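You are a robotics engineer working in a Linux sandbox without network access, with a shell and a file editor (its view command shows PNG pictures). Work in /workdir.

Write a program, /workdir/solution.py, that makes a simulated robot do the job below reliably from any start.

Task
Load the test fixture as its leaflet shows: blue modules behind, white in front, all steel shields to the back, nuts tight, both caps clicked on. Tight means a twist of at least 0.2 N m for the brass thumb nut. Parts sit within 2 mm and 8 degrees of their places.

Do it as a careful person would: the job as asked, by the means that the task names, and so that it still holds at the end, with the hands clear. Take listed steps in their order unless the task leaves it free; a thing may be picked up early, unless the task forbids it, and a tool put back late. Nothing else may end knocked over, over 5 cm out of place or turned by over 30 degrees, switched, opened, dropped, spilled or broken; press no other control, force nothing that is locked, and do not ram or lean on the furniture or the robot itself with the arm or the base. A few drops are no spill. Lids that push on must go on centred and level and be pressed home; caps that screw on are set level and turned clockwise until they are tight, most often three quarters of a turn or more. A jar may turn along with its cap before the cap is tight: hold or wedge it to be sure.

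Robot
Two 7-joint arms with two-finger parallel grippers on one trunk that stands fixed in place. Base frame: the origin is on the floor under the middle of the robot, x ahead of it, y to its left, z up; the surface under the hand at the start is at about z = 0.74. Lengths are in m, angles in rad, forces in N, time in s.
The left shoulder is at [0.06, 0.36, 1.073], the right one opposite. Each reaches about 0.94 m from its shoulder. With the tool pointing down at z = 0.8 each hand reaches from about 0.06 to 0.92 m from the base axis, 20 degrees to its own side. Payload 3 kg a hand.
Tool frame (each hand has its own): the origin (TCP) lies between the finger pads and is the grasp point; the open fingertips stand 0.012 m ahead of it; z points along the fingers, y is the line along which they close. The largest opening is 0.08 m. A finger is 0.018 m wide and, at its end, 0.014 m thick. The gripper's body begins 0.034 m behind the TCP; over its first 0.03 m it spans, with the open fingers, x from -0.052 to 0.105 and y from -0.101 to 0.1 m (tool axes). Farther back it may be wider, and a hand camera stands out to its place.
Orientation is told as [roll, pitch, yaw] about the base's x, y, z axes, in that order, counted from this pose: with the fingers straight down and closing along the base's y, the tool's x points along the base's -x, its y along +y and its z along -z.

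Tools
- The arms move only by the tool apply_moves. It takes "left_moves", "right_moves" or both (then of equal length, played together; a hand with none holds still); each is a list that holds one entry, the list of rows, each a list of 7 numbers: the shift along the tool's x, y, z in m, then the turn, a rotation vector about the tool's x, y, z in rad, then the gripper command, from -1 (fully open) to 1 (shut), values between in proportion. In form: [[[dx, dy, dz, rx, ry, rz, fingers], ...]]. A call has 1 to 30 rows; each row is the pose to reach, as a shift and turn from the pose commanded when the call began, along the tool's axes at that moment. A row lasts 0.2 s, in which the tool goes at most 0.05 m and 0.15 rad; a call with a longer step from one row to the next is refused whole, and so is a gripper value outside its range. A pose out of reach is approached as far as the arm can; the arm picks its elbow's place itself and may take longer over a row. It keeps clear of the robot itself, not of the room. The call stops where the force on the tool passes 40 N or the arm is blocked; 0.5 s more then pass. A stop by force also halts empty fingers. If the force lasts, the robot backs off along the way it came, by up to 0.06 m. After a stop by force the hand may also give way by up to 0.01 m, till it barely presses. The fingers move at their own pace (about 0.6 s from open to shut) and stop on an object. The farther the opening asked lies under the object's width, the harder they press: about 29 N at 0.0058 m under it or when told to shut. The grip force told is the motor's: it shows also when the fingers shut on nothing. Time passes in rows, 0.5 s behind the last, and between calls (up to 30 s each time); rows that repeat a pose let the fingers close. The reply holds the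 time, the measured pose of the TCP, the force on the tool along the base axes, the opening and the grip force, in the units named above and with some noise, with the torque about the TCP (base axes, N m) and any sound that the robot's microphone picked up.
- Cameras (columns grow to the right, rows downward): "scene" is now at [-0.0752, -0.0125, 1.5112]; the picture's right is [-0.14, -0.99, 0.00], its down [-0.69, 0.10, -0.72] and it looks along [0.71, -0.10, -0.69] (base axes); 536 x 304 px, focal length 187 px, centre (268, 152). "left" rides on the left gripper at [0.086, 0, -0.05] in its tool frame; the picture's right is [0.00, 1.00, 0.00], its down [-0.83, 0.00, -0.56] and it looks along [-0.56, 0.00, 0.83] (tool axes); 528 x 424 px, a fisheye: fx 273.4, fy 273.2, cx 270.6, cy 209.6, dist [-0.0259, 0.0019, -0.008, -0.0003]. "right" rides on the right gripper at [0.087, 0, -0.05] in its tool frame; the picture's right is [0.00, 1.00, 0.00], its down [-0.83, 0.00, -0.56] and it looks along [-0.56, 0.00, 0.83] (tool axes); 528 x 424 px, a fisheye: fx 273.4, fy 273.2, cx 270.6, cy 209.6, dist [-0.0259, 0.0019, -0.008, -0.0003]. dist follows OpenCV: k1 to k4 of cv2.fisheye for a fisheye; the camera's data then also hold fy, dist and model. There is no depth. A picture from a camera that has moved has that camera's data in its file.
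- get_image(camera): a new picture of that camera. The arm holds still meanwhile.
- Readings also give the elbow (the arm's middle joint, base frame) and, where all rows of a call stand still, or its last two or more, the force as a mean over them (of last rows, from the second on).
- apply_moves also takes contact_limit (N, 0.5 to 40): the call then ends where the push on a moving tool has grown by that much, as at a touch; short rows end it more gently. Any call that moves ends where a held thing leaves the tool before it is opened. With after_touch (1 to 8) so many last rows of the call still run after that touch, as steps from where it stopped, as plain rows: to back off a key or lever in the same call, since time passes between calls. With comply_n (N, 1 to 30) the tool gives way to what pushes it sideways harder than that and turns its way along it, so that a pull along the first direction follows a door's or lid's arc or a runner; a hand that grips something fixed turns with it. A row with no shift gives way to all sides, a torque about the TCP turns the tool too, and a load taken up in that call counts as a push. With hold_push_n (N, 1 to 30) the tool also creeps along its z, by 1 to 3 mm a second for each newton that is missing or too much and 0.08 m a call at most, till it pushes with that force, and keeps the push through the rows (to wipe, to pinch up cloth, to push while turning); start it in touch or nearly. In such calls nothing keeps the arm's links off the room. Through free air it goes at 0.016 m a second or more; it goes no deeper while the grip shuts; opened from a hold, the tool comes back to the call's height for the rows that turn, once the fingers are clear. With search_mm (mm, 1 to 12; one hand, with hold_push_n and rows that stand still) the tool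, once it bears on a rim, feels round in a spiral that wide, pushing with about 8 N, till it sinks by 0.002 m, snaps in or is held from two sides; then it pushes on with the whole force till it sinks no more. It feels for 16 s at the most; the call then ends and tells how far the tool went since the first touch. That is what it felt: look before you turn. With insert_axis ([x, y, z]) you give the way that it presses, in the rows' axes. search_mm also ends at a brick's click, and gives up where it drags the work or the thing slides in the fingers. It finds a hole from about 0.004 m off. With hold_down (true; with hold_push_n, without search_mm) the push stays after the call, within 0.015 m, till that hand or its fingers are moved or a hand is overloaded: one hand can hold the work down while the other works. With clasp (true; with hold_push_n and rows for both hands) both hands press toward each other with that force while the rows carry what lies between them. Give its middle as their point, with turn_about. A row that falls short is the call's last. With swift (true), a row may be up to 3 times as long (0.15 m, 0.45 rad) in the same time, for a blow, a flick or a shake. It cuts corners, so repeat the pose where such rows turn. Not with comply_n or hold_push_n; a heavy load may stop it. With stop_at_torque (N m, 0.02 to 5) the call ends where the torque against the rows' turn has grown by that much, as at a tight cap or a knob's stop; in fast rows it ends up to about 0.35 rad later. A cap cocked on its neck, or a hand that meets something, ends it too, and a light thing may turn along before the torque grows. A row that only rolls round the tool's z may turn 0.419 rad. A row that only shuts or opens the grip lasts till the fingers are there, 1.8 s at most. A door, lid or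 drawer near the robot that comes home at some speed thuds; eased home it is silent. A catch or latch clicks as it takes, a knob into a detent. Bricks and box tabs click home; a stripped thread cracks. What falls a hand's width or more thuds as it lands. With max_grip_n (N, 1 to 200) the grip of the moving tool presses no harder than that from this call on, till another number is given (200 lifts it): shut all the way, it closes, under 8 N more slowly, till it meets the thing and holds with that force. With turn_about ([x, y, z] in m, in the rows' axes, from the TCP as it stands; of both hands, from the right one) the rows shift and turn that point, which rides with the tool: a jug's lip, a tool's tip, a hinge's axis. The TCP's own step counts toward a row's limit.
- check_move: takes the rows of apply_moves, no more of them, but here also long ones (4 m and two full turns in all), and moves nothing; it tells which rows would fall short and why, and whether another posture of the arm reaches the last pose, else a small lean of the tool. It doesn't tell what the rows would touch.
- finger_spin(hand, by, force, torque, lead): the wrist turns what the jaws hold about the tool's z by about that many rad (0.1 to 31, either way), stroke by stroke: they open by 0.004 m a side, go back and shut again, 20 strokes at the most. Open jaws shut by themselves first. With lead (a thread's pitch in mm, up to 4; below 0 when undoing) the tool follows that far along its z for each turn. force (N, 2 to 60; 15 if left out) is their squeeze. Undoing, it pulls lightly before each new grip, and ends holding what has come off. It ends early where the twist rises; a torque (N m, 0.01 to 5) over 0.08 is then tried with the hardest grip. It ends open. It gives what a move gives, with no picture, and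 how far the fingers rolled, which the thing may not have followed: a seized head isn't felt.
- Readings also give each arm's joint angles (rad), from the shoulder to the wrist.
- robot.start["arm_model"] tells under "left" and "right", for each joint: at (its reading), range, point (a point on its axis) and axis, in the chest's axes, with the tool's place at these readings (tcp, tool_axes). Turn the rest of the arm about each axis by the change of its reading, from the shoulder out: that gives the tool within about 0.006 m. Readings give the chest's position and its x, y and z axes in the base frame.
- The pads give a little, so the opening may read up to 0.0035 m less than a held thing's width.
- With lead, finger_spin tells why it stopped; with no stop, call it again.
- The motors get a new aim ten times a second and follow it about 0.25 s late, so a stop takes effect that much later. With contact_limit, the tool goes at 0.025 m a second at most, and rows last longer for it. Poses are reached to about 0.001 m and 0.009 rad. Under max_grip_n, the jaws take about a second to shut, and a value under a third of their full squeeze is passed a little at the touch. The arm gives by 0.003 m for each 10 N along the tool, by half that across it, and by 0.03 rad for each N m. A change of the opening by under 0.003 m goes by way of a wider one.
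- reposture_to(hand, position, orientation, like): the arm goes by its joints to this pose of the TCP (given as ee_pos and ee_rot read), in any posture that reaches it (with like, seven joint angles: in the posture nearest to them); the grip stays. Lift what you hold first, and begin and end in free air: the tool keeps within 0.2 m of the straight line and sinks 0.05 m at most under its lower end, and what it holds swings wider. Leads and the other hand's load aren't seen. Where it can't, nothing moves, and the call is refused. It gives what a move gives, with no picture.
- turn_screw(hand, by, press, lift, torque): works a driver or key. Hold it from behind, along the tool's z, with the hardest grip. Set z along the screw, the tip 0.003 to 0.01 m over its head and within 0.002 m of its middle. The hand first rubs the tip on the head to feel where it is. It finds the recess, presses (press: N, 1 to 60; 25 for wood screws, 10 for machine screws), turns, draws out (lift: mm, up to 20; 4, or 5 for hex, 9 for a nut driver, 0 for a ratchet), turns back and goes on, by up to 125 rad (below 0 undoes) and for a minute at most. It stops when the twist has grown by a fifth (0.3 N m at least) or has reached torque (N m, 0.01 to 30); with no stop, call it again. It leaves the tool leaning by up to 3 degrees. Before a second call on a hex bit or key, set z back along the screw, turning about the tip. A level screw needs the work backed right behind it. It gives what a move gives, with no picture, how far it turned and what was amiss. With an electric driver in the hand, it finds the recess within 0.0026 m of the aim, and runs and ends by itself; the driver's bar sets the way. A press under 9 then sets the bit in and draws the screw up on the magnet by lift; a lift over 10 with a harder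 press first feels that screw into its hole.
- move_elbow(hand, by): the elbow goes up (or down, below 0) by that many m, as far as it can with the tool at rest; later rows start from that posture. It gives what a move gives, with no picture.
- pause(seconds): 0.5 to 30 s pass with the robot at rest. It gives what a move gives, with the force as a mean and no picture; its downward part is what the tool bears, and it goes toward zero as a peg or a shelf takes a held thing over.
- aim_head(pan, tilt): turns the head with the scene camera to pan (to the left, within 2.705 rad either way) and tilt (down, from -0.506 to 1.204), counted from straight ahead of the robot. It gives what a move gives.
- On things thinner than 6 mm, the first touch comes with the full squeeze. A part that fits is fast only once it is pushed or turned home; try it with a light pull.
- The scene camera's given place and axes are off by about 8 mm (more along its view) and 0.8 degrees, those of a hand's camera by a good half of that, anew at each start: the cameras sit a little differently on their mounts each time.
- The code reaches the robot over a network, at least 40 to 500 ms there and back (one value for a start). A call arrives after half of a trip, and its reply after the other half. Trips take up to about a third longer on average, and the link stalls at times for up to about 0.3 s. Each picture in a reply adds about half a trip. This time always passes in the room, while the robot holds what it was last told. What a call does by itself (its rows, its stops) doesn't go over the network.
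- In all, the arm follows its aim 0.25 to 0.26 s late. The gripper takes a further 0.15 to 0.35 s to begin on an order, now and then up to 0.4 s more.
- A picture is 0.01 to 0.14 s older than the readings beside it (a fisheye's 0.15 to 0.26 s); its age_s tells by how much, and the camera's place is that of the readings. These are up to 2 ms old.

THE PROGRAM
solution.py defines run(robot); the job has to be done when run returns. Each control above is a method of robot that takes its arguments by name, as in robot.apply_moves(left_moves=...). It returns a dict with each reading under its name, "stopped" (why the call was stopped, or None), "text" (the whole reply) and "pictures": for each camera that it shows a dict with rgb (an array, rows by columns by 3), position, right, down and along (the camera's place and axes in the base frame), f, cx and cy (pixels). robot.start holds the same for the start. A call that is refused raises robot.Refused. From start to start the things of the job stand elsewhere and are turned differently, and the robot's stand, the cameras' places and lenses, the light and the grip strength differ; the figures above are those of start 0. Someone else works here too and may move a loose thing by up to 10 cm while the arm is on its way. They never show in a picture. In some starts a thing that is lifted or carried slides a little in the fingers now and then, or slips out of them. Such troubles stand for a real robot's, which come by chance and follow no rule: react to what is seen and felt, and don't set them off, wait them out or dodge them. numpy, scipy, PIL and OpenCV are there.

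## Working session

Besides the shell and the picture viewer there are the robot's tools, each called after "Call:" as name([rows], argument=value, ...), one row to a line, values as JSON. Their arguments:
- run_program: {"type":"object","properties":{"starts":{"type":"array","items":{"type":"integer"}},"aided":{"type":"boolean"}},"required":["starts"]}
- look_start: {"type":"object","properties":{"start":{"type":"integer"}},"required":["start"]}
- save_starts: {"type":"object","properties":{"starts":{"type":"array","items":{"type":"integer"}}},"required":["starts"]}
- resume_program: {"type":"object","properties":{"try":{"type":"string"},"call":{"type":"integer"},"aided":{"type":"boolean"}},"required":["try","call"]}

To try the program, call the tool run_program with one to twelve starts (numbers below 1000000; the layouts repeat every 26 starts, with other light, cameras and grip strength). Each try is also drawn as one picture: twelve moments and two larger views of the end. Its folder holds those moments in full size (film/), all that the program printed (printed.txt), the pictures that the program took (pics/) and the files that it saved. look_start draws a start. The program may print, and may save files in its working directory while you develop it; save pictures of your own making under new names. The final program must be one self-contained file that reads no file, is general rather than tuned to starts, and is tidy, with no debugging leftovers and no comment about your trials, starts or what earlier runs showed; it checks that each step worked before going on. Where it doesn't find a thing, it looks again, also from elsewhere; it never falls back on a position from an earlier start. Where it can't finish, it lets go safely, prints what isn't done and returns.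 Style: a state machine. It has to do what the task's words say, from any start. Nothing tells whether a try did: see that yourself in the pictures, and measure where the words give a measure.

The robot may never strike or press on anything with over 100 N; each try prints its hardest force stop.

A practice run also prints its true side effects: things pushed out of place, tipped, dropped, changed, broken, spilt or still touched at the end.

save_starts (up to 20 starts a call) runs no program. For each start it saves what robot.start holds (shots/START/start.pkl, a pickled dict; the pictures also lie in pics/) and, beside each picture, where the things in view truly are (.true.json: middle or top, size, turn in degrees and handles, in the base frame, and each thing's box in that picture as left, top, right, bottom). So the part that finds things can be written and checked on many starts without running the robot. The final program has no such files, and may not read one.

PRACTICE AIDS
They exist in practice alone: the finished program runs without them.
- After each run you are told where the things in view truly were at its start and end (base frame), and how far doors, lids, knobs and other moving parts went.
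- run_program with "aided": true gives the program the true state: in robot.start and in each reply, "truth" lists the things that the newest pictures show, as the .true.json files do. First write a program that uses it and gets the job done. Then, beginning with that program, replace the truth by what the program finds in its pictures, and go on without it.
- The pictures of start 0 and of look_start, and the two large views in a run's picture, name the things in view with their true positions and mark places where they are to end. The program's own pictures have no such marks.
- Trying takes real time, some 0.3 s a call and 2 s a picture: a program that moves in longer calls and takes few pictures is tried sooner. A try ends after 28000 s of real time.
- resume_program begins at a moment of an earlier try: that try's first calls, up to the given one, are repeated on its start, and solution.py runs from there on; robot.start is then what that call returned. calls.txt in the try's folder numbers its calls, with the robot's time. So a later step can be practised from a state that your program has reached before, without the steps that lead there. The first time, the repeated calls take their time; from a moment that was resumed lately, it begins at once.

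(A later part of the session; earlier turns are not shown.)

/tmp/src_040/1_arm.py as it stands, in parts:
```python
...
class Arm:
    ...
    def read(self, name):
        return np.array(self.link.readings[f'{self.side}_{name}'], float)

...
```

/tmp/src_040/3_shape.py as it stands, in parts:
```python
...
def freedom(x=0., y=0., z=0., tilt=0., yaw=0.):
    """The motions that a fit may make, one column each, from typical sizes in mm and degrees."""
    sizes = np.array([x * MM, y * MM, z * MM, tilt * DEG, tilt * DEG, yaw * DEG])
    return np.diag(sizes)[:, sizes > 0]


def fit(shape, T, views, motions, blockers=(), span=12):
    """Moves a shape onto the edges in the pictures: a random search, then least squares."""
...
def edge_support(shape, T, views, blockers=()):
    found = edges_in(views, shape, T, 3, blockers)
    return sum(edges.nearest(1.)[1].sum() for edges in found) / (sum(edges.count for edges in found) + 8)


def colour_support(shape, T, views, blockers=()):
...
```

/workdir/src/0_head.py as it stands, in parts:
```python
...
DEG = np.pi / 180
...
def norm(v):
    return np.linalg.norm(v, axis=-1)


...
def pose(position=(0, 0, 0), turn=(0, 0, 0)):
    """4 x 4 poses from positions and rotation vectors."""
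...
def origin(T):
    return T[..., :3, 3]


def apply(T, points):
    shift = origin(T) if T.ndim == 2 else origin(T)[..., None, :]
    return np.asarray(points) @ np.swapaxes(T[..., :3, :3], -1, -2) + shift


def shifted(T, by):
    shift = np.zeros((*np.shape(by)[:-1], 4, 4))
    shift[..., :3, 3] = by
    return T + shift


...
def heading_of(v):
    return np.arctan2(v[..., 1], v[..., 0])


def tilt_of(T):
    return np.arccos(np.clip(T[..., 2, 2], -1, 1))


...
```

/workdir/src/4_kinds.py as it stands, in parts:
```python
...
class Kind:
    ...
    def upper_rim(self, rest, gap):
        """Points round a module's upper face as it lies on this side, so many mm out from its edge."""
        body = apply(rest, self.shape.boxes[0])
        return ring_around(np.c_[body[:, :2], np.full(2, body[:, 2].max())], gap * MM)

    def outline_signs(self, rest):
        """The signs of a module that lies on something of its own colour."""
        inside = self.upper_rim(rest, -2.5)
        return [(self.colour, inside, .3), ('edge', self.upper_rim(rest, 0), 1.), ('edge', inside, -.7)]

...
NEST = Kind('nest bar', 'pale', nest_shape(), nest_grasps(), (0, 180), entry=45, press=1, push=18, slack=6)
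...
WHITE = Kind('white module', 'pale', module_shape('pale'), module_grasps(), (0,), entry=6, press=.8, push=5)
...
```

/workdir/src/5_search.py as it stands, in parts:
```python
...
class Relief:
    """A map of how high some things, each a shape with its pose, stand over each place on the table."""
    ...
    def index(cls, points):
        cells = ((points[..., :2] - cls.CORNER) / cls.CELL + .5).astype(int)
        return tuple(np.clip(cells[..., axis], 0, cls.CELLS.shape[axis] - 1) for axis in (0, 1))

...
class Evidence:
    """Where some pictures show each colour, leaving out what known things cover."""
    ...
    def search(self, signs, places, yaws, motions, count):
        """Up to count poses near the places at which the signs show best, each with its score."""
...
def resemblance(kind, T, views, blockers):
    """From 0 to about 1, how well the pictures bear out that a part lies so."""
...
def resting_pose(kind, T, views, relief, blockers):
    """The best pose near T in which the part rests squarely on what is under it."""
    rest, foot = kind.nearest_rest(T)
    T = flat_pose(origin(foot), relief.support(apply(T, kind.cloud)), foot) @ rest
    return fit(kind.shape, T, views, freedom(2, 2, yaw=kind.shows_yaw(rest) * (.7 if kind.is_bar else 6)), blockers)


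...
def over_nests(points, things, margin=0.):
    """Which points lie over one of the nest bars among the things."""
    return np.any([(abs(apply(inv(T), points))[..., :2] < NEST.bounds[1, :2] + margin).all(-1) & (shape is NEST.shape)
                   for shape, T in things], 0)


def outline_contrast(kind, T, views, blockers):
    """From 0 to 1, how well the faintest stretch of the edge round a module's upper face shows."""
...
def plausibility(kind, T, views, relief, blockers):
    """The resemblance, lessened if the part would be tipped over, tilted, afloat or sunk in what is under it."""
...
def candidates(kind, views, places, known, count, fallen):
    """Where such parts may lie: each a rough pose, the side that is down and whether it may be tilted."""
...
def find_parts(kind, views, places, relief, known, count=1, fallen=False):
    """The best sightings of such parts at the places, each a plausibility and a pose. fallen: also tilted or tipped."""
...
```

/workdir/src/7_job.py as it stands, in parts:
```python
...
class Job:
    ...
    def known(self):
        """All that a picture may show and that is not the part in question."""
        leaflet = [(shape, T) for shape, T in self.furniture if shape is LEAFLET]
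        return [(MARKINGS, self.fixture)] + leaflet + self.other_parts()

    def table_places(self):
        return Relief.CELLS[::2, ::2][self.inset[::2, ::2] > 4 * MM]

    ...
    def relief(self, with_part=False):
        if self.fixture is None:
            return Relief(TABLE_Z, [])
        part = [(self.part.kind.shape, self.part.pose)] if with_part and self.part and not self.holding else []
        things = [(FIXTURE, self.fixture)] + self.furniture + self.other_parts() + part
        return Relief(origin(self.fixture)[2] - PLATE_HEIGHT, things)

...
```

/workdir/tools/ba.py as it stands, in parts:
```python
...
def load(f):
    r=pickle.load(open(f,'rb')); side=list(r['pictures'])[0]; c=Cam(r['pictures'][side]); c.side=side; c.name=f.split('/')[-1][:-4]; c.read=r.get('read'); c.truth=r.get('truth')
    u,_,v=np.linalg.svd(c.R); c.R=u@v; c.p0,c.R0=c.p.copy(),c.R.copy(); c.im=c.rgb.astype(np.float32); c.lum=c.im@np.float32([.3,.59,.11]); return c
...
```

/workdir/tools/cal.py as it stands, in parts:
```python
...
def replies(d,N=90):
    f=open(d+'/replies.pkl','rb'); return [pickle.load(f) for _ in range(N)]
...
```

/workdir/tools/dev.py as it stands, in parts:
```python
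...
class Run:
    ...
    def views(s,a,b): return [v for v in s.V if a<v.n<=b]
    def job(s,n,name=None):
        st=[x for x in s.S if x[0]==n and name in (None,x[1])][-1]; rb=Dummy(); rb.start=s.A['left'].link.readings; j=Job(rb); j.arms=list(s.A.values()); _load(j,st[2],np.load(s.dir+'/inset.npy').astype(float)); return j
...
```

```bash
cd /workdir; for s in 76 77 78 79 80 81; do echo == $s; grep -E -A2 "FORCED TUG" runs/042_start$s/log.txt | tail -2 | cut -c1-150;  grep -E -A3 "^DROP" runs/042_start$s/log.txt | grep -E "DROP|inspect" | cut -c1-150; tail -1 runs/042_start$s/log.txt; done; echo; grep -n "" runs/042_start81/log.txt | sed -n '/DROP/,$p' | grep -vE "pick pix|check_grasp|Not done" | cut -c1-165
```

```text
== 76
  #93-100 t240 c0 shove right [ 868.8 -287.3  764.4] [ 824.  -291.4  764.4]
  #100-104 t247 c1 inspect match=0.92 looks 1 at [ 866.6 -407.7  748.2] yaw 12.9 tilt 0.0 TRUE[0.4 0.7 0.8] y13 t0
DROP no. 2 white module  [774.3 -97.1 808.4]
  #355-364 t972 c79 inspect match=0.64 looks 2 at [771.1 -89.8 771.1] yaw 9.3 tilt 92.5 TRUE[-0.1  0.8  0.9] y90 t88
DROP no. 4 white module  [769.1  16.  808.6]
  #449-458 t1310 c70 inspect match=0.70 looks 2 at [789.9  41.5 769.4] yaw -66.5 tilt 169.4 TRUE[ 0.1  0.5 -0.4] y112 t168
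cpu 715 calls 551
== 77
  #127-133 t324 c0 shove right [ 916.6 -499.5  763.4] [ 872.1 -492.3  763.4]
  #133-137 t331 c1 inspect match=0.93 looks 1 at [ 895.1 -372.3  747.6] yaw 162.9 tilt 0.0 TRUE[-0.1  0.3  1.4] y-17 t0
DROP no. 2 white module  [ 783.3 -113.8  809.1]
  #207-216 t538 c51 inspect match=0.77 looks 2 at [770.5 -89.5 769.9] yaw -43.1 tilt 165.1 TRUE[-0.5 -0.5  0.1] y-41 t164
DROP no. 4 white module tip [783.7 -23.3 808.3]
  #298-308 t846 c21 inspect match=0.83 looks 2 at [804.3 -59.6 756.7] yaw 95.8 tilt 0.0 TRUE[-0.3 -0.4  1.3] y96 t0
cpu 241 calls 359
== 78
  #93-100 t234 c0 shove right [ 803.1 -516.7  763.8] [ 759.  -507.4  763.8]
  #100-104 t241 c1 inspect match=0.90 looks 1 at [ 768.5 -385.5  747.7] yaw 169.4 tilt 0.0 TRUE[-0.5  0.5  1.3] y-10 t0
DROP no. 2 white module  [777.  -79.7 808.7]
  #174-183 t450 c57 inspect match=0.73 looks 2 at [794.6 -63.8 769.8] yaw 122.0 tilt 166.5 TRUE[-0.6  0.8  0.2] y122 t166
DROP no. 4 white module  [775.6  15.3 807.7]
  #285-294 t814 c59 inspect match=0.82 looks 2 at [811.    1.9 758.2] yaw -162.1 tilt 179.0 TRUE[-1.   1.1 -0.2] y198 t180
cpu 440 calls 390
== 79
  #93-100 t251 c0 shove right [ 836.1 -493.4  763.6] [ 791.7 -485.7  763.6]
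  #100-104 t258 c1 inspect match=0.78 looks 1 at [ 787.1 -364.1  747.4] yaw 176.1 tilt 0.0 TRUE[-0.1  0.1  1.6] y-4 t0
DROP no. 2 white module  [ 774.8 -105.1  806.7]
  #174-183 t478 c58 inspect match=0.74 looks 2 at [ 775.9 -103.8  767.8] yaw 2.9 tilt 19.1 TRUE[-0.9  0.8  1.2] y3 t20
DROP no. 4 white module  [780.   15.2 796.7]
  #269-278 t802 c59 inspect match=0.68 looks 2 at [790.1   7.1 767.2] yaw 8.8 tilt 16.3 TRUE[-0.1  0.9  0.8] y9 t17
cpu 329 calls 335
== 80
  #93-100 t253 c0 shove right [ 913.4 -279.5  763.9] [ 868.6 -283.8  763.9]
  #100-104 t260 c1 inspect match=0.86 looks 1 at [ 869.6 -406.7  747.9] yaw -173.3 tilt 0.0 TRUE[-0.6  0.7  1.1] y7 t0
DROP no. 2 white module  [785.5 -80.6 807.9]
  #176-185 t489 c57 inspect match=0.69 looks 2 at [781.4 -50.8 768.6] yaw -149.4 tilt 168.9 TRUE[-0.4  0.8  0.4] y211 t169
DROP no. 4 white module  [775.2 -35.  809.5]
  #288-296 t945 c92 inspect match=0.65 looks 2 at [771.4   7.3 767.6] yaw 27.6 tilt 10.9 TRUE[-0.4  0.7  1.4] y29 t11
cpu 525 calls 354
== 81
  #93-99 t243 c0 shove right [ 924.  -474.6  764.6] [ 879.4 -468.7  764.6]
  #99-103 t250 c1 inspect match=0.85 looks 1 at [ 851.8 -347.5  748.5] yaw 6.7 tilt 0.0 TRUE[ 0.2 -0.5  0.5] y7 t0
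DROP no. 2 white module  [777.  -97.5 797. ]
  #171-183 t503 c166 inspect match=0.29 looks 3 at [871.7 -64.4 758.5] yaw 89.3 tilt 102.3
DROP no. 4 white module tip [774.8   6.8 808.2]
  #559-568 t1521 c84 inspect match=0.80 looks 2 at [800.6 -68.8 762.9] yaw -0.5 tilt 23.8 TRUE[ 9.4 19.8 -1.9] y230 t90 TRUE[ 1.4 -0.2  0.1] y0 t23
cpu 621 calls 657

28:DROP no. 2 white module  [777.  -97.5 797. ]
29:no. 2 white module: the part slipped out of the fingers
30:  #171-183 t503 c166 inspect match=0.29 looks 3 at [871.7 -64.4 758.5] yaw 89.3 tilt 102.3
31:no. 2 white module: the part is not where it was
32:  #183-210 t608 c48 survey CO BL BL BL BL BL NU NU NU NU WH WH WH WH RE YE CO WH! fur 2
33:  #210-215 t650 c1 inspect match=0.91 looks 1 at [764.4 176.3 747.6] yaw -178.4 tilt 0.0 TRUE[ 0.6 -0.3  0.4] y182 t0
34:  #215-215 t650 c0 plan left via head 2 z [-15.   0.] at [ 0.   0.  15.7] -> [644.  56.] 90
36:  #223-227 t676 c1 inspect match=0.83 looks 1 at [643.1  55.5 743.6] yaw 90.0 tilt 0.0 TRUE[0.9 0.5 0.4] y90 t0
37:  #227-227 t676 c0 plan right final head -270 z [20.  0.] at [ 0.   0.  16.2] -> [776.8 -88.1] 0
40:      #237 stopped in row 5 (right hand): the force on   [0.4, -0.1, 2.2]
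41:      #239 stopped in row 4 (right hand): the force on   [-0.3, -0.1, 3.2]
42:      #241 stopped in row 3 (right hand): the force on   [0.1, 0.7, 3.1]
43:      #243 stopped in row 4 (right hand): the force on   [-1.2, 0.4, 2.8]
44:      #245 stopped in row 4 (right hand): the force on   [-0.4, -1.2, 3.6]
45:      #247 stopped in row 5 (right hand): the force on   [0.5, 0.2, 3.9]
46:  #235-247 t718 c0 insert short=12.20 TRIES 6
47:no. 2 white module: the part does not go in
48:  #251-255 t734 c1 inspect match=0.91 looks 1 at [641.6  55.6 743.6] yaw 90.2 tilt 0.0 TRUE[ 0.4 -0.6  0.4] y90 t0
49:  #255-255 t734 c0 plan left final head -90 z [25. -0.] at [ 0.   0.  16.5] -> [776.8 -88.1] 0
52:      #265 stopped in row 4 (left hand): the force on t  [-0.3, -0.2, 2.9]
53:      #267 stopped in row 5 (left hand): the force on t  [1.1, 0.3, 2.7]
54:      #269 stopped in row 4 (left hand): the force on t  [-0.9, -0.6, 2.5]
55:      #271 stopped in row 4 (left hand): the force on t  [-0.3, -1.3, 2.3]
56:      #273 stopped in row 5 (left hand): the force on t  [-0.5, -1.1, 2.9]
57:      #275 stopped in row 4 (left hand): the force on t  [-0.5, -0.8, 3.9]
58:  #263-275 t776 c0 insert short=13.50 TRIES 6
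59:no. 2 white module: the part does not go in
60:  #279-283 t793 c1 inspect match=0.83 looks 1 at [642.1  54.5 743.6] yaw 90.4 tilt 0.0 TRUE[0.9 0.5 0.4] y90 t0
61:  #283-283 t793 c0 plan right final head -270 z [30.  0.] at [ 0.   0.  16.7] -> [776.8 -88.1] 0
64:      #293 stopped in row 4 (right hand): the force on   [-0.5, -0.9, 1.2]
65:      #295 stopped in row 4 (right hand): the force on   [-0.7, 0.9, 1.5]
66:      #297 stopped in row 4 (right hand): the force on   [-0.5, -0.4, 1.2]
67:      #299 stopped in row 4 (right hand): the force on   [-0.9, 0.0, 2.5]
68:      #301 stopped in row 4 (right hand): the force on   [-1.1, 0.0, 2.0]
69:      #303 stopped in row 5 (right hand): the force on   [-0.2, -0.6, 2.9]
70:  #291-303 t836 c0 insert short=12.40 TRIES 6
71:no. 2 white module: the part does not go in
72:      #305 stopped in row 8 (right hand): the force on   [0.1, 0.2, -0.7]
73:  #307-311 t854 c1 inspect match=0.93 looks 1 at [642.   55.3 743.6] yaw 90.2 tilt 0.0 TRUE[ 1.  -0.3  0.4] y90 t0
74:  #311-338 t925 c53 survey WH CO CO BL BL BL BL BL NU NU NU NU WH WH WH RE YE WH fur 2
75:  #338-342 t961 c1 inspect match=0.85 looks 1 at [642.   55.9 743.6] yaw 89.8 tilt 0.0 TRUE[ 1.  -0.9  0.4] y90 t0
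76:  #342-342 t961 c0 plan left final head -90 z [30. -0.] at [ 0.   0.  16.7] -> [776.8 -88.1] 0
79:      #352 stopped in row 4 (left hand): the force on t  [-0.1, 0.1, -0.3]
80:      #354 stopped in row 4 (left hand): the force on t  [0.3, -0.2, 0.0]
81:      #356 stopped in row 4 (left hand): the force on t  [0.5, -1.7, 1.7]
82:      #358 stopped in row 4 (left hand): the force on t  [-0.8, -2.5, 2.3]
83:      #360 stopped in row 3 (left hand): the force on t  [-0.6, -1.9, 0.2]
84:      #362 stopped in row 4 (left hand): the force on t  [-0.5, 0.0, 2.2]
85:  #350-362 t1002 c0 insert short=8.70 TRIES 6
86:no. 2 white module: the part does not go in
87:  #366-370 t1019 c1 inspect match=0.81 looks 1 at [642.3  54.5 743.6] yaw 90.0 tilt 0.0 TRUE[0.7 0.5 0.4] y90 t0
88:  #370-370 t1019 c0 plan right final head 90 z [20.  0.] at [ 0.   0.  16.2] -> [776.8 -88.1] 0
91:      #380 stopped in row 4 (right hand): the force on   [-0.2, -2.2, 1.8]
92:      #382 stopped in row 4 (right hand): the force on   [1.1, -0.9, 1.4]
93:      #384 stopped in row 4 (right hand): the force on   [-0.7, 0.4, 1.5]
94:      #386 stopped in row 3 (right hand): the force on   [0.2, 0.2, 0.3]
95:      #388 stopped in row 5 (right hand): the force on   [0.2, -0.5, 1.3]
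96:      #390 stopped in row 5 (right hand): the force on   [-0.1, 1.3, 2.2]
97:  #378-390 t1061 c0 insert short=8.20 TRIES 6
98:no. 2 white module: the part does not go in
99:  #394-398 t1077 c1 inspect match=0.86 looks 1 at [641.5  54.9 743.6] yaw 89.8 tilt 0.0 TRUE[ 0.5 -0.9  0.4] y90 t0
100:  #398-398 t1077 c0 plan left via head -0 z [-0. -0.] at [ 0.   0.  13.8] -> [644.  56.] 60
102:  #407-411 t1108 c1 inspect match=0.89 looks 1 at [643.3  57.5 743.6] yaw 59.7 tilt 0.0 TRUE[ 0.7 -0.5  0.4] y60 t0
103:  #411-411 t1108 c0 plan right final head 60 z [20.  0.] at [ 0.   0.  16.2] -> [776.8 -88.1] 0
106:      #421 stopped in row 4 (right hand): the force on   [-1.2, -0.4, -0.1]
107:      #423 stopped in row 4 (right hand): the force on   [-0.7, 0.0, 1.4]
108:      #425 stopped in row 4 (right hand): the force on   [0.1, 0.6, -0.1]
109:      #427 stopped in row 5 (right hand): the force on   [-0.9, -1.3, 0.6]
110:      #429 stopped in row 5 (right hand): the force on   [-0.5, 0.0, 1.6]
111:      #431 stopped in row 5 (right hand): the force on   [-0.2, -0.7, 0.2]
112:  #419-431 t1148 c0 insert short=5.90 TRIES 6
113:no. 2 white module: the part does not go in
114:  #435-439 t1164 c1 inspect match=0.92 looks 1 at [644.3  58.7 743.6] yaw 60.1 tilt 0.0 TRUE[ 0.7 -1.7  0.4] y60 t0
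115:  #439-466 t1243 c70 survey WH CO BL BL BL BL BL NU NU NU NU WH WH WH RE YE CO WH! fur 2
116:  #466-470 t1280 c1 inspect match=0.95 looks 1 at [644.2  58.5 743.6] yaw 60.4 tilt 0.0 TRUE[ 0.8 -1.5  0.4] y60 t0
117:  #470-470 t1280 c0 plan left final head -120 z [25. -0.] at [ 0.   0.  16.5] -> [776.8 -88.1] 0
120:      #481 stopped in row 5 (left hand): the force on t  [-0.4, 0.1, 0.4]
121:      #483 stopped in row 4 (left hand): the force on t  [-0.7, 0.0, 0.6]
122:      #485 stopped in row 4 (left hand): the force on t  [-0.1, 0.6, 0.7]
123:      #487 stopped in row 5 (left hand): the force on t  [0.3, 0.7, 0.5]
124:      #489 stopped in row 5 (left hand): the force on t  [-1.1, 0.0, -0.1]
125:      #491 stopped in row 4 (left hand): the force on t  [-0.3, 0.5, 0.6]
126:  #479-491 t1323 c0 insert short=5.70 TRIES 6
127:no. 2 white module: the part does not go in
128:  #495-499 t1339 c1 inspect match=0.79 looks 1 at [643.8  57.5 743.6] yaw 61.2 tilt 0.0 TRUE[1.2 0.5 0.4] y60 t0
129:  #499-499 t1339 c0 plan right final head 61 z [30.  0.] at [ 0.   0.  16.7] -> [776.8 -88.1] 0
132:      #509 stopped in row 4 (right hand): the force on   [0.4, -1.3, 0.8]
133:      #511 stopped in row 4 (right hand): the force on   [0.1, 0.2, -0.9]
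134:      #513 stopped in row 4 (right hand): the force on   [0.0, 0.6, 0.4]
135:      #515 stopped in row 5 (right hand): the force on   [-0.8, -0.7, 0.8]
136:      #517 stopped in row 5 (right hand): the force on   [0.3, 0.6, 0.4]
137:      #519 stopped in row 6 (right hand): the force on   [-1.1, 0.3, -0.6]
138:  #507-519 t1381 c0 insert short=4.80 TRIES 6
139:no. 2 white module: the part does not go in
140:  #523-527 t1397 c1 inspect match=0.87 looks 1 at [644.5  58.7 743.6] yaw 61.3 tilt 0.0 TRUE[ 0.5 -0.7  0.4] y61 t0
141:  #527-527 t1397 c0 plan left final head -119 z [30. -0.] at [ 0.   0.  16.7] -> [776.8 -88.1] 0
144:  #535-539 t1427 c0 insert short=-0.70
145:  #539-543 t1433 c1 check match=0.94 beside=0.77 over=0.00 at [774.6 -87.4 765.6] yaw -0.3 tilt 0.0 TRUE[1.4 0.4 0.4] y0 t0
146:no. 2 white module done
147:  #543-547 t1441 c1 inspect match=0.77 looks 1 at [762.6 217.2 747.6] yaw -177.9 tilt 0.0 TRUE[ 1.4 -0.2  0.4] y182 t0
148:  #547-547 t1441 c0 plan left final head 2 z [20. -0.] at [ 0.   0.  16.2] -> [775.1 -11.9] -0
150:DROP no. 4 white module tip [774.8   6.8 808.2]
151:no. 4 white module: the part slipped out of the fingers
152:  #559-568 t1521 c84 inspect match=0.80 looks 2 at [800.6 -68.8 762.9] yaw -0.5 tilt 23.8 TRUE[ 9.4 19.8 -1.9] y230 t90 TRUE[ 1.4 -0.2  0.1] y0 t23
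153:  #568-595 t1617 c43 survey WH! CO CO BL BL BL BL BL NU NU NU NU WH WH RE YE WH! fur 2
154:  #595-604 t1665 c1 inspect match=0.63 looks 2 at [809.3 -48.1 761.5] yaw 132.6 tilt 90.0 TRUE[ 0.7 -0.9 -0.5] y230 t90 TRUE[ -7.3 -20.9   1.5] y0 t23
155:  #604-604 t1665 c1 plan left via head -167 z [-18.7  50. ] at [ 0.2 -9.7  3.3] -> [675.7 126.5] -137
157:  #615-623 t1735 c57 inspect match=0.55 looks 2 at [676.8 124.2 747.5] yaw -133.6 tilt 90.0 TRUE[ 1.2 -0.2 -0.5] y-40 t90
158:  #623-623 t1735 c0 plan right via head -224 z [-0. 80.] at [-0.  -8.1  3.4] -> [642.3  91. ] -120
160:  #633-637 t1800 c1 inspect match=0.84 looks 1 at [639.4  93.6 743.6] yaw -119.8 tilt 0.0 TRUE[ 0.6 -0.6  0.4] y240 t0
161:  #637-637 t1800 c0 plan left final head -120 z [20.  0.] at [ 0.   0.  16.2] -> [775.1 -11.9] -0
164:  #647-651 t1835 c0 insert short=-0.30
165:  #651-655 t1841 c1 check match=0.77 beside=0.51 over=0.00 at [775.1 -11.7 765.6] yaw 0.7 tilt 0.0 TRUE[ 0.9 -0.3  0.4] y0 t0
166:no. 4 white module done
168:cpu 621 calls 657
```

```bash
cd /workdir; cat tools/insp.py | cut -c1-220 | head -40; python3 - <<'EOF'
import pickle, numpy as np, cv2
f=open('runs/042_start81/replies.pkl','rb'); R=[]
for i in range(211): R.append(pickle.load(f))
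ims=[]
for i in range(171,184):
    n,k,r=R[i]
    if n=='get_image':
        p=list(r['pictures'].values())[0]; ims.append(p['rgb'][60:330,100:430,::-1])
        print(i,[(np.round(t['centre'],3).tolist(),t['yaw'],t['tilt']) for t in r['truth'] if 'white' in t['name'] and t['centre'][2]>.755])
cv2.imwrite('view/a.png',cv2.resize(np.vstack([np.hstack(ims[:3]),np.hstack(ims[3:6])]),None,fx=1.5,fy=1.5,interpolation=cv2.INTER_CUBIC))
EOF
```

```text
exec(open('/workdir/tools/dev.py').read())
np.set_printoptions(precision=0)
ALL='-a' in sys.argv
for d in [a for a in sys.argv[1:] if a[0]!='-']:
    d,*only=d.split(':'); R=Run(d); seen=[]
    for n,j,V in R.steps('inspect'):
        if len(V)<2 or not j.part or (only and str(n) not in only): continue
        k=j.part.kind; t=time.time(); places=Relief.CELLS[::2,::2][j.inset[::2,::2]>4*MM]; rel=j.relief()
        if not only and not ALL and resemblance(k,resting_pose(k,j.part.pose,V,rel,j.known()),V,j.known())>.7: continue
        if not only and sum(norm(origin(j.part.pose)-p)<.02 and q is k for p,q in seen)>=2: continue
        seen.append((origin(j.part.pose),k))
        m,T=find_again(k,j.part.pose,V,places,rel,j.known()); c=apply(T,k.middle)
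        L=sorted([x for v in V for x in v.truth or [] if all(w in x['name'] for w in k.name.split())],key=lambda x:norm(np.array(x['centre'])-c))[:1]
        print(d[4:],n,k.name[:5],len(V),'%.2f'%m,'%.0fs'%(time.time()-t),c*1e3,'y%.0f t%.0f'%(heading_of(T[:3,0])/DEG,tilt_of(T)/DEG),*['TRUE %s y%.0f t%.0f'%((np.array(x['centre'])-c)*1e3,x['yaw']+90,x['tilt']) for x in
173 [([0.777, -0.067, 0.769], 90.0, 90)]
175 [([0.777, -0.067, 0.769], 90.0, 90)]
177 [([0.777, -0.067, 0.769], 90.0, 90)]
179 [([0.777, -0.067, 0.769], 90.0, 90)]
181 [([0.777, -0.067, 0.769], 90.0, 90)]
183 [([0.777, -0.067, 0.769], 90.0, 90)]
```

View /workdir/view/a.png

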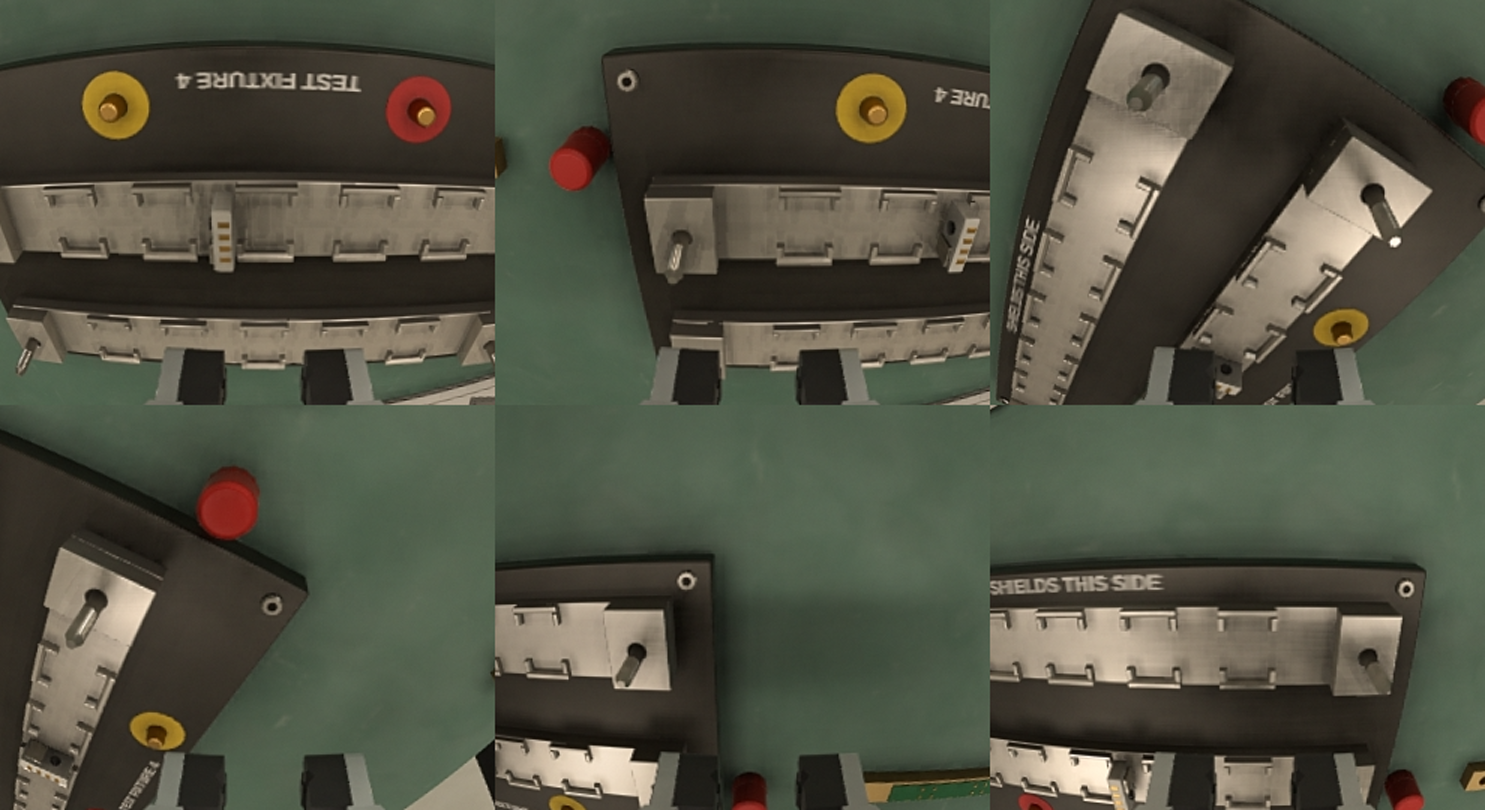

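```bash
cd /workdir; sh tools/mk.sh; cat tools/dev.py | cut -c1-220; cat src/4_kinds.py
```

```text
import glob,pickle,sys,os,time
for _f in sorted(glob.glob('/workdir/src/[0-9]*.py')): exec(compile(open(_f).read(),_f,'exec'))
np.set_printoptions(precision=2,suppress=True,linewidth=200)
def replies(d):
    if not os.path.isdir(d): d=sorted(glob.glob('/workdir/runs/%s*'%d))[-1] if not os.path.isdir('/workdir/runs/'+d) else '/workdir/runs/'+d
    f=open(d+'/replies.pkl','rb'); out=[]
    while True:
        try: out.append(pickle.load(f))
        except Exception: return out
class Dummy: pass
def views_of(d):
    R=replies(d); rb=Dummy(); rb.start=R[0][2]; link=Link(rb); arms={s:Arm(link,s) for s in('left','right')}; V=[]
    for i,(n,kw,r) in enumerate(R):
        if n=='get_image':
            v=View(r['pictures'][kw['camera']],arms[kw['camera']]); v.truth=r.get('truth'); v.n=i; v.raw=r['pictures'][kw['camera']]['rgb']; V.append(v)
        elif n!='check_move': link.readings=r
    return V,arms
def save(f,ims,cols):
    ims=[np.clip(i,0,255).astype(np.uint8) for i in ims]; ims=[np.dstack([i]*3) if i.ndim==2 else i for i in ims]
    H=max(i.shape[0] for i in ims); W=max(i.shape[1] for i in ims)
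    ims=[cv2.copyMakeBorder(np.ascontiguousarray(i),0,H-i.shape[0]+2,0,W-i.shape[1]+2,0) for i in ims]
    while len(ims)%cols: ims.append(ims[0]*0)
    cv2.imwrite(f,np.vstack([np.hstack(ims[i:i+cols]) for i in range(0,len(ims),cols)])[...,::-1])
def crop(v,centre,half=50,sc=3,pts=(),text='',halfy=None):
    halfy=halfy or half; c=v.project(np.asarray(centre)); M=np.array([[-sc,0,sc*(half+c[0])],[0,-sc,sc*(halfy+c[1])]],float)
    im=cv2.warpAffine(np.asarray(v.raw),M,(int(2*half*sc),int(2*halfy*sc)),flags=cv2.INTER_CUBIC); im=(255*(im/255.)**.75).astype(np.uint8)
    for P,col in zip(pts,[(255,0,255),(0,255,255),(255,255,0),(255,0,0)]*9):
        for u in v.project(P)@M[:,:2].T+M[:,2]: cv2.circle(im,(int(round(u[0])),int(round(u[1]))),1,col,-1)
    cv2.putText(im,text,(3,12),0,.42,(255,255,0)); return im
exec(open('/workdir/tools/devwrap.py').read().split('def _wrap')[0]); np.set_printoptions(precision=2)
def states(d):
    f=open(sorted(glob.glob('/workdir/runs/%s*'%d))[0]+'/states.pkl','rb'); out=[]
    while True:
        try: out.append(pickle.load(f))
        except Exception: return out
class Run:
    def __init__(s,d):
        s.dir=sorted(glob.glob('/workdir/runs/%s*'%d))[0]; s.V,s.A=views_of(s.dir); s.S=states(d)
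        for side,mount,bal,*_ in s.S[-1][2]['arms']: s.A[side].mount,s.A[side].balance=mount,bal
        s.F=s.S[-1][2]['fixture']
    def views(s,a,b): return [v for v in s.V if a<v.n<=b]
    def job(s,n,name=None):
        st=[x for x in s.S if x[0]==n and name in (None,x[1])][-1]; rb=Dummy(); rb.start=s.A['left'].link.readings; j=Job(rb); j.arms=list(s.A.values()); _load(j,st[2],np.load(s.dir+'/inset.npy').astype(float)); return j
    def steps(s,name):
        for a,b in zip(s.S,s.S[1:]+[(1e9,)]):
            if a[1]==name: yield a[0],s.job(a[0],name),s.views(a[0],b[0])
def overlay(kind,T,v,c=None,h=None,text='',size=130):
    c=apply(T,kind.middle) if c is None else c; h=(h or 7)/norm(v.eye-c); e=Edges(kind.shape,T,v,3); return crop(v,c,h,size/h,[apply(T,e.points)],halfy=h*.75,text=text)


# ------------------------------------------------------------------------------------------- the parts and their grasps

def finger_points():
    """Points on the outside of both fingers with the gripper shut, and the way that each opens."""
    tip = fill_boxes(np.array([[(-9, 0, 12), (9, 13, 12)]]) * MM, 4.6 * MM)[::2]
    back = np.array([(x, y, z) for x in (-9, -3, 3, 9) for y, z in ((17, -4), (21, -14), (26, -26))]) * MM
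    finger = np.r_[tip, back]
    return np.r_[finger, finger * [1, -1, 1]], np.repeat([Y, -Y], len(finger), 0)


def palm_points():
    """Points on the gripper's body, its camera and the wrist."""
    boxes = np.array([[(-20, -100, -60), (20, 100, -35)], [(30, -13, -80), (112, 13, -50)]]) * MM
    wrist = np.array([(*p, z) for p in circle(48)[::2] for z in (-110, -160)]) * MM
    return np.r_[fill_boxes(boxes * [1, 1, .5], 16 * MM) * [1, 1, 2], wrist]


(FINGERS, FINGER_WAYS), PALM = finger_points(), palm_points()
GRASP = np.dtype([('tool', float, (4, 4)), ('width', float), ('opening', float), ('cost', float), ('seats', bool)])


def fingers_at(opening):
    return FINGERS + FINGER_WAYS * np.asarray(opening)[..., None, None] / 2


def grasps_at(x, y, floor, headings, width, play=11, cost=0., seats=(), roll=0):
    """Grasps of a part at every pitch, the fingertips down to floor (mm and degrees, in the part's frame).

    seats: the pitches, either way, at which the part can go into the fixture.
    """
    grasps = []
    for heading, pitch in itertools.product(headings, range(-60, 31, 5)):
        T = tool_pose((x * MM, y * MM, 0), heading * DEG, pitch * DEG, roll * DEG)
        T = shifted(T, -8 * MM * np.sin(roll * DEG) * turns(heading)[:3, 1])
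        T = shifted(T, (floor * MM - apply(T, fingers_at((width + play) * MM))[:, 2].min()) * Z)
        lean_cost = .3 * (pitch / 45) ** 2 + max(0, abs(pitch) - 45) / 5
        grasps.append((T, width * MM, (width + play) * MM, cost + lean_cost, abs(pitch) in seats))
    return grasps


def module_grasps():
    return (grasps_at(0, 0, 1.8, (0, 180), 14.4, seats=(20, 25, 30)) + grasps_at(0, 0, 4, (0, 180), 14.4, cost=.5)
            + grasps_at(0, 0, 1.8, (90, 270), 26, 10, .3) + grasps_at(0, 0, 4.4, (90, 270), 26, 8, .7))


def nut_grasps():
    around = range(0, 360, 20)
    return grasps_at(0, 0, 2.5, around, 25, 14, seats=range(26)) + grasps_at(0, 0, 8, around, 25, 9, .6)


def cap_grasps():
    around = range(0, 360, 20)
    return grasps_at(0, 0, 7, around, 17.2, 14, seats=(0, 5, 10)) + grasps_at(0, 0, 15.5, around, 17.2, 9, .6)


def nest_grasps():
    grasps = []
    for side in (-1, 1):
        grasps += grasps_at(0, side * STUD_Y / MM, 9.5, (0, 180), 24, 12, seats=range(31))
        for x in (-10, 10):
            grasps += grasps_at(x, side * STUD_Y / MM, 9.5, (0, 180), 24, 12, .6)
    for y in (-57, -19, 19, 57):
        grasps += grasps_at(0, y, 1.8, (90, 270), 34, 12, abs(y) / 40)
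    return grasps


def contact_grasps():
    grasps = []
    for side, y, roll in itertools.product((-1, 1), (19, 57, 95), (-14, -10, 0, 10, 14)):
        grasps += grasps_at(0, side * y, 1.6, (90, 270), 15.6, 11, y / 500 + (roll / 14) ** 4, range(16), roll)
    return grasps


def ring_around(points, gap):
    """Points round the outline of others, at their middle height."""
    low, high = points.min(0), points.max(0)
    ring = np.c_[circle(8) / abs(circle(8)).max(1, keepdims=True), np.zeros(len(circle(8)))]
    return (low + high) / 2 + ring * ((high - low) / 2 + gap)


class Kind:
    """A sort of part.

    seatings: the turns, in degrees, with which it fits its place. It goes in from entry mm over its place,
    aimed press mm under it, with a push of at most so many N, and may be let go within slack mm of it.
    """

    def __init__(self, name, colour, shape, grasps, seatings, entry, press, push, slack=1.6):
        self.name, self.colour, self.shape = name, colour, shape
        self.entry, self.press, self.push, self.slack = entry * MM, press * MM, push, slack * MM
        self.grasps, self.seatings = np.array(grasps, GRASP), turns(seatings)
        self.bounds = np.array([shape.boxes[:, 0].min(0), shape.boxes[:, 1].max(0)])
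        self.middle, self.corners = self.bounds.mean(0), fill_boxes([self.bounds], 1.)
        self.cloud = fill_boxes([self.bounds], 10 * MM)
        self.is_bar, self.is_round = self.bounds[1, 1] > .1, len(seatings) > 2
        self.rolls_about = Y if self.is_bar else X
        rolled, sided = pose(turn=np.outer(range(0, 360, 90), self.rolls_about) * DEG), len(seatings) == 1
        self.rests = [shifted(T, -np.r_[apply(T, self.middle)[:2], apply(T, np.r_[self.corners, [0 * Z]])[:, 2].min()])
                      for T in rolled[:3 + sided]]
        alike = np.concatenate([rolled @ turn for turn in turns([0, 180][:1 + sided])])
        self.mistakes = pose(self.middle) @ alike @ pose(-self.middle)      # turns that leave its outline much the same

    def shows_yaw(self, rest):
        """Whether the part looks different as it is turned about the vertical, lying on this side."""
        return not self.is_round or abs(rest[2, 2]) < .5

    def signs(self, rest):
        """Colours to be expected (weight over 0) or not at points in and round the part as it lies on this side."""
        body = apply(rest, self.corners)
        if self.name == 'contact bar':
            ends = apply(rest, grid([-5, 5], [-130, -112, -103, 103, 112, 130], [8]).reshape(-1, 3) * MM)
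            board = apply(rest, grid([0], np.linspace(-90, 90, 10), [8]).reshape(-1, 3) * MM)
            return [('brass', ends, 1.), ('brass', ring_around(body, 7 * MM), -.6), ('table', board, -.3)]
        reach = (self.bounds[1] - self.middle - 2.5 * MM) * [1, 1, .8]
        if self.is_round:
            core = np.c_[circle(1), np.tile([-1, 1], 6)]
        elif self.is_bar:
            core = grid([-1, 1], np.linspace(-1, 1, 14), [0])
        else:
            core = grid([-1, -.3, .3, 1], [-1, 1], [-1, 1])
        core = apply(rest, self.middle + reach * core.reshape(-1, 3))
        return [(self.colour, core, 1.), (self.colour, ring_around(body, 7 * MM)[::1 if self.is_bar else 2], -.6)]

    def upper_rim(self, rest, gap):
        """Points round a module's upper face as it lies on this side, so many mm out from its edge."""
        body = apply(rest, self.shape.boxes[0])
        return ring_around(np.c_[body[:, :2], np.full(2, body[:, 2].max())], gap * MM)

    def outline_signs(self, rest):
        """The signs of a module that lies on something of its own colour."""
        inside = self.upper_rim(rest, -2.5)
        return [(self.colour, inside, .3), ('edge', self.upper_rim(rest, 0), 1.), ('edge', inside, -.7)]

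    def nearest_rest(self, T):
        """The side on which the part most nearly lies at T, and the pose of the ground that it would then lie on."""
        sides = [(rest, U @ inv(rest)) for U in T @ self.seatings for rest in self.rests]
        return min(sides, key=lambda side: round(tilt_of(side[1]), 4))

    def coincides(self, T, U, share):
        """Whether the part's middle at T lies within this share of its bounds at U."""
        return (abs(apply(inv(U) @ T, self.middle) - self.middle) < share * (self.bounds[1] - self.middle)).all()

    def turned_like(self, T, goal):
        """Of the poses in which the part looks just as in T, the one nearest to the goal."""
        return max(T @ self.seatings, key=lambda U: U[:3, 0] @ goal[:3, 0])

    def misfit(self, T, goal):
        """How far the part's corners at most lie beside and over their places at the goal."""
        offsets = apply(self.turned_like(T, goal), self.corners) - apply(goal, self.corners)
        return norm(offsets.mean(0)[:2]) if self.is_round else norm(offsets[:, :2]).max(), offsets[:, 2].max()


class Part:
    """A part, with its pose as last seen and how plausible that was."""

    def __init__(self, kind, T, match=0.):
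        self.kind, self.pose, self.match = kind, T, match
        self.tried = []      # the carries that failed from where it lies


ANY_WAY = range(0, 360, 10)
NEST = Kind('nest bar', 'pale', nest_shape(), nest_grasps(), (0, 180), entry=45, press=1, push=18, slack=6)
CONTACT = Kind('contact bar', 'brass', contact_shape(), contact_grasps(), (0, 180),
               entry=28, press=1.5, push=15, slack=4)
BLUE = Kind('blue module', 'blue', module_shape('blue'), module_grasps(), (0,), entry=6, press=.8, push=5)
WHITE = Kind('white module', 'pale', module_shape('pale'), module_grasps(), (0,), entry=6, press=.8, push=5)
NUT = Kind('thumb nut', 'brass', nut_shape(), nut_grasps(), ANY_WAY, entry=11, press=.5, push=7)
RED, YELLOW = (Kind(f'{colour} cap', colour, cap_shape(colour), cap_grasps(), ANY_WAY,
                    entry=16, press=1.5, push=4, slack=2.5) for colour in ('red', 'yellow'))
```

```bash
cd /workdir; cat > /tmp/w81.py <<'EOF'
exec(open('/workdir/tools/dev.py').read())
R=Run('042_start81'); j=R.job(171,'inspect'); V=R.views(171,175); k=WHITE; rel=j.relief(); known=j.known()
c=np.array([.777,-.067,.769])
print([ (np.round(tilt_of(r)/DEG)) for r in k.rests])
for ri in (1,3):
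  for yaw in (0,180):
    T=pose([.777,-.067,0],yaw*DEG*Z)@k.rests[ri]; T=shifted(T,c-apply(T,k.middle)-[0,0,.0005])
    U=fit(k.shape,T,V,freedom(1,1,1,0,3),known)
    W=resting_pose(k,U,V,rel,known)
    for Q in (U,W): print(ri,yaw,apply(Q,k.middle)*1e3,'edge %.2f col %.2f res %.2f outl %.2f plaus %.2f'%(edge_support(k.shape,Q,V,known),colour_support(k.shape,Q,V,known),resemblance(k,Q,V,known),outline_contrast(k,Q,V,known),plausibility(k,Q,V,rel,known)))
places=j.table_places(); places=places[norm(places-origin(j.part.pose)[:2])<.11]
P=np.c_[places, rel.heights[Relief.index(places)]]
for rep in range(2):
  for T,rest,loose in candidates(k,V,P,known,2,True):
    if norm((origin(T)-c)[:2])<.006: print('cand',np.round(tilt_of(rest)/DEG),loose,origin(T)*1e3,heading_of(T[:3,0])/DEG)
print([(round(m,2),apply(T,k.middle)*1e3,round(tilt_of(T)/DEG)) for m,T in find_parts(k,V,places,rel,known,4,True)])
EOF
python3 /tmp/w81.py; sed -n '/def edge_support/,/^def [a-d]/p;/def colour_support/,/^def /p;/def module_shape/,/^def /p' src/3_shape.py
```

```text
[np.float64(0.0), np.float64(90.0), np.float64(180.0), np.float64(90.0)]
1 0 [776.59 -66.32 769.28] edge 0.62 col 0.93 res 0.76 outl 1.00 plaus 0.70
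1 0 [776.97 -66.04 768.6 ] edge 0.59 col 0.92 res 0.72 outl 1.00 plaus 0.66
1 180 [776.64 -65.32 769.26] edge 0.53 col 0.88 res 0.62 outl 1.00 plaus 0.56
1 180 [776.84 -65.31 768.6 ] edge 0.50 col 0.87 res 0.59 outl 1.00 plaus 0.53
3 0 [776.48 -65.4  769.36] edge 0.59 col 0.88 res 0.69 outl 1.00 plaus 0.63
3 0 [776.92 -65.24 768.6 ] edge 0.56 col 0.87 res 0.65 outl 1.00 plaus 0.59
3 180 [776.75 -66.34 769.12] edge 0.54 col 0.92 res 0.66 outl 1.00 plaus 0.60
3 180 [777.01 -66.16 768.6 ] edge 0.52 col 0.92 res 0.63 outl 1.00 plaus 0.57
[(np.float64(0.37), array([ 754.79, -151.61,  781.74]), 77), (np.float64(0.25), array([717.35, -20.91, 757.6 ]), 180), (np.float64(0.25), array([758.85, -95.05, 772.97]), 114), (np.float64(0.24), array([780.63, -71.07, 768.6 ]), 90)]
def module_shape(colour):
    shape = Shape(2).prism(rectangle(-12.9, 12.9, -7.3, 7.3), 0, 5.7, colour)
    shape.mark(circle(2.9, LENS_X), 6.6).mark(rectangle(2, 11.1, -5.5, 5.5), 7.7).box((-7, -5.5, 5), (11.1, 5.5, 6.8))
    shape.spot(colour, [(x, y, 6) for x in (-10.5, -6, -1) for y in (-5.3, 5.3)] + [(-10, 0, 6)])
    return shape.spot(colour, [(x, y, 0) for x in (-10, -5, 0, 5, 10) for y in (-3, 0, 3)], -Z)


def nut_shape():
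def edge_support(shape, T, views, blockers=()):
    found = edges_in(views, shape, T, 3, blockers)
    return sum(edges.nearest(1.)[1].sum() for edges in found) / (sum(edges.count for edges in found) + 8)


def colour_support(shape, T, views, blockers=()):
def colour_support(shape, T, views, blockers=()):
    total, count = 0., 1.
    for view, (colour, spots) in itertools.product(views, shape.spots.items()):
        points = apply(T, spots[:, 0])
        normals = spots[:, 1] @ T[:3, :3].T
        facing = np.clip(dot(unit(view.eye - points), normals) - .15, 0, 1)
        weights = facing * in_sight(points, view, [(shape, T), *blockers])
        if colour == 'pale':      # upright faces mirror the green table
            weights *= .3 + .7 * np.maximum(normals[:, 2], 0)
        total, count = total + weights @ view.likeness(colour, points[None])[0], count + weights.sum()
    return total / count


def calibrate(fixture, views, arms):
```

```bash
cd /workdir; cat > /tmp/w82.py <<'EOF'
exec(open('/workdir/tools/dev.py').read())
k=WHITE; cases=[]
for d,ns in (('042_start81',[171]),('042_start76',[355,449]),('042_start77',[207]),('042_start78',[174]),('042_start79',[174,269]),('042_start80',[176,288])):
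    R=Run(d)
    for n in ns:
        j=R.job(n,'inspect'); V=R.views(n,n+12)[:2]
        c=min((np.array(x['centre']) for x in V[0].truth if 'white' in x['name'] and x['centre'][2]>.7665),key=lambda c:norm(c-origin(j.part.pose)))
        places=j.table_places(); rel=j.relief(); P=np.c_[places, rel.heights[Relief.index(places)]]
        cases.append((d[-2:]+':%d'%n,V,c,P[over_nests(P,j.known())&(norm(places-origin(j.part.pose)[:2])<.11)],j.known()))
    if d.endswith('81'):
        for a,b in ((183,210),(311,338),(439,466)):
            V=R.views(a,b); c=[np.array(x['centre']) for x in V[-1].truth if 'white' in x['name'] and x['centre'][2]>.76]; print(a,c,[(x['yaw'],x['tilt']) for x in V[-1].truth if 'white' in x['name'] and x['centre'][2]>.76])
            cases.append(('81s%d'%a,V,c[0],P[over_nests(P,j.known())],j.known()))
def A(rest): return k.outline_signs(rest)
def B(rest): i=k.upper_rim(rest,-2.5); return [('pale',i,.3),('edge',k.upper_rim(rest,0),1.)]
def C(rest): i=k.upper_rim(rest,-2.5); return [('pale',i,.3),('edge',k.upper_rim(rest,0),1.),('edge',k.upper_rim(rest,3),-.5)]
def D(rest): i=k.upper_rim(rest,-2.5); return [('pale',i,.3),('edge',k.upper_rim(rest,0),1.),('brass',i,1.5)]
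def E(rest): i=k.upper_rim(rest,-2.5); return [('pale',i,.3),('edge',k.upper_rim(rest,0),1.),('edge',i,-.7),('brass',i,4)]
import pickle
for name,V,c,P,known in cases:
    if name not in ('81:171','76:355','81s183','81s311','81s439'): continue
    ev=Evidence(V,[(s,T) for s,T in known if s is not NEST.shape]); o=[]
    for f in (A,B,C,D,E):
        r=[]
        for rep in range(4):
            L=ev.search(f(k.rests[1]),P,range(0,180,30),freedom(3,3,0,0,15),8)
            hit=[(i,s) for i,(s,T) in enumerate(L) if norm((origin(T)-c)[:2])<.004]
            r.append('%d'%hit[0][0] if hit else '-')
        o.append(f.__name__+':'+''.join(r)+('(%.2f/%.2f)'%(hit[0][1],L[int(hit[0][0]==0)][0]) if hit else ''))
    print(name,*o)
EOF
time python3 /tmp/w82.py; sed -n '/^def likeness/,/^def [a-k]/p' src/2_view.py
```

```text
183 [array([ 0.78, -0.07,  0.77])] [(90.0, 90)]
311 [array([ 0.78, -0.07,  0.77])] [(-90.0, 25)]
439 [array([ 0.79, -0.07,  0.77])] [(-93.0, 0)]
81:171 A:---- B:1111(1.26/1.27) C:3322(0.94/0.95) D:0000(1.73/1.66) E:0-00(2.23/1.87)
81s183 A:---- B:0000(1.25/1.21) C:4233(0.88/0.93) D:0000(1.61/1.39) E:0000(1.76/1.33)
81s311 A:---- B:--3- C:---- D:---- E:----
81s439 A:---- B:---- C:---- D:---- E:----
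76:355 A:---- B:1111(1.24/1.25) C:2313(0.92/0.97) D:0000(1.54/1.43) E:0000(1.65/1.35)
def likeness(colour, rgb):
    def above(value, limit, margin):
        return np.clip(.5 + (value - limit) / (2 * margin), 0, 1)

    r, g, b = np.moveaxis(np.log(rgb + 6), -1, 0)
    warm, cold, light = r - g, b - g, rgb.mean(-1)
    if colour == 'table':
        return above(-warm, .13, .04) * above(warm, -.5, .06) * above(-abs(cold + .18), -.2, .05) * above(light, 38, 8)
    if colour == 'green':
        return above(-warm, .42, .12) * above(-cold, .15, .1)
    if colour == 'red':
        return above(warm, .65, .15)
    if colour == 'yellow':
        return above(-cold, .75, .3) * above(-abs(warm - .15), -.22, .06)
    if colour == 'brass':
        glint = above(light, 215, 15) * above(r - b, .15, .05)
        return np.maximum(above(-cold, .33, .1) * above(-abs(warm - .22), -.3, .06), glint)
    if colour == 'blue':
        return above(b - r, .4, .15) * above(cold, .15, .1)
    if colour == 'pale':
        return above(warm, -.12, .04) * above(b - r, -.4, .08) * above(r - b, -.25, .08) * above(light, 68, 18)
    if colour == 'dark':
        grey = above(warm, -.16, .05) * above(b - r, -.6, .1) * above(r - b, -.4, .1)
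        return np.maximum(above(-light, -95, 25) * grey, above(-light, -34, 8))
    if colour == 'edge':      # needs a whole picture
        slope = ndimage.maximum_filter(ndimage.gaussian_gradient_magnitude(np.log(light + 20), .8), 3)
        return slope ** 2 / (slope ** 2 + .03 ** 2)
    raise ValueError(colour)
real	2m17.704s
user	2m15.618s
sys	0m2.675s
```

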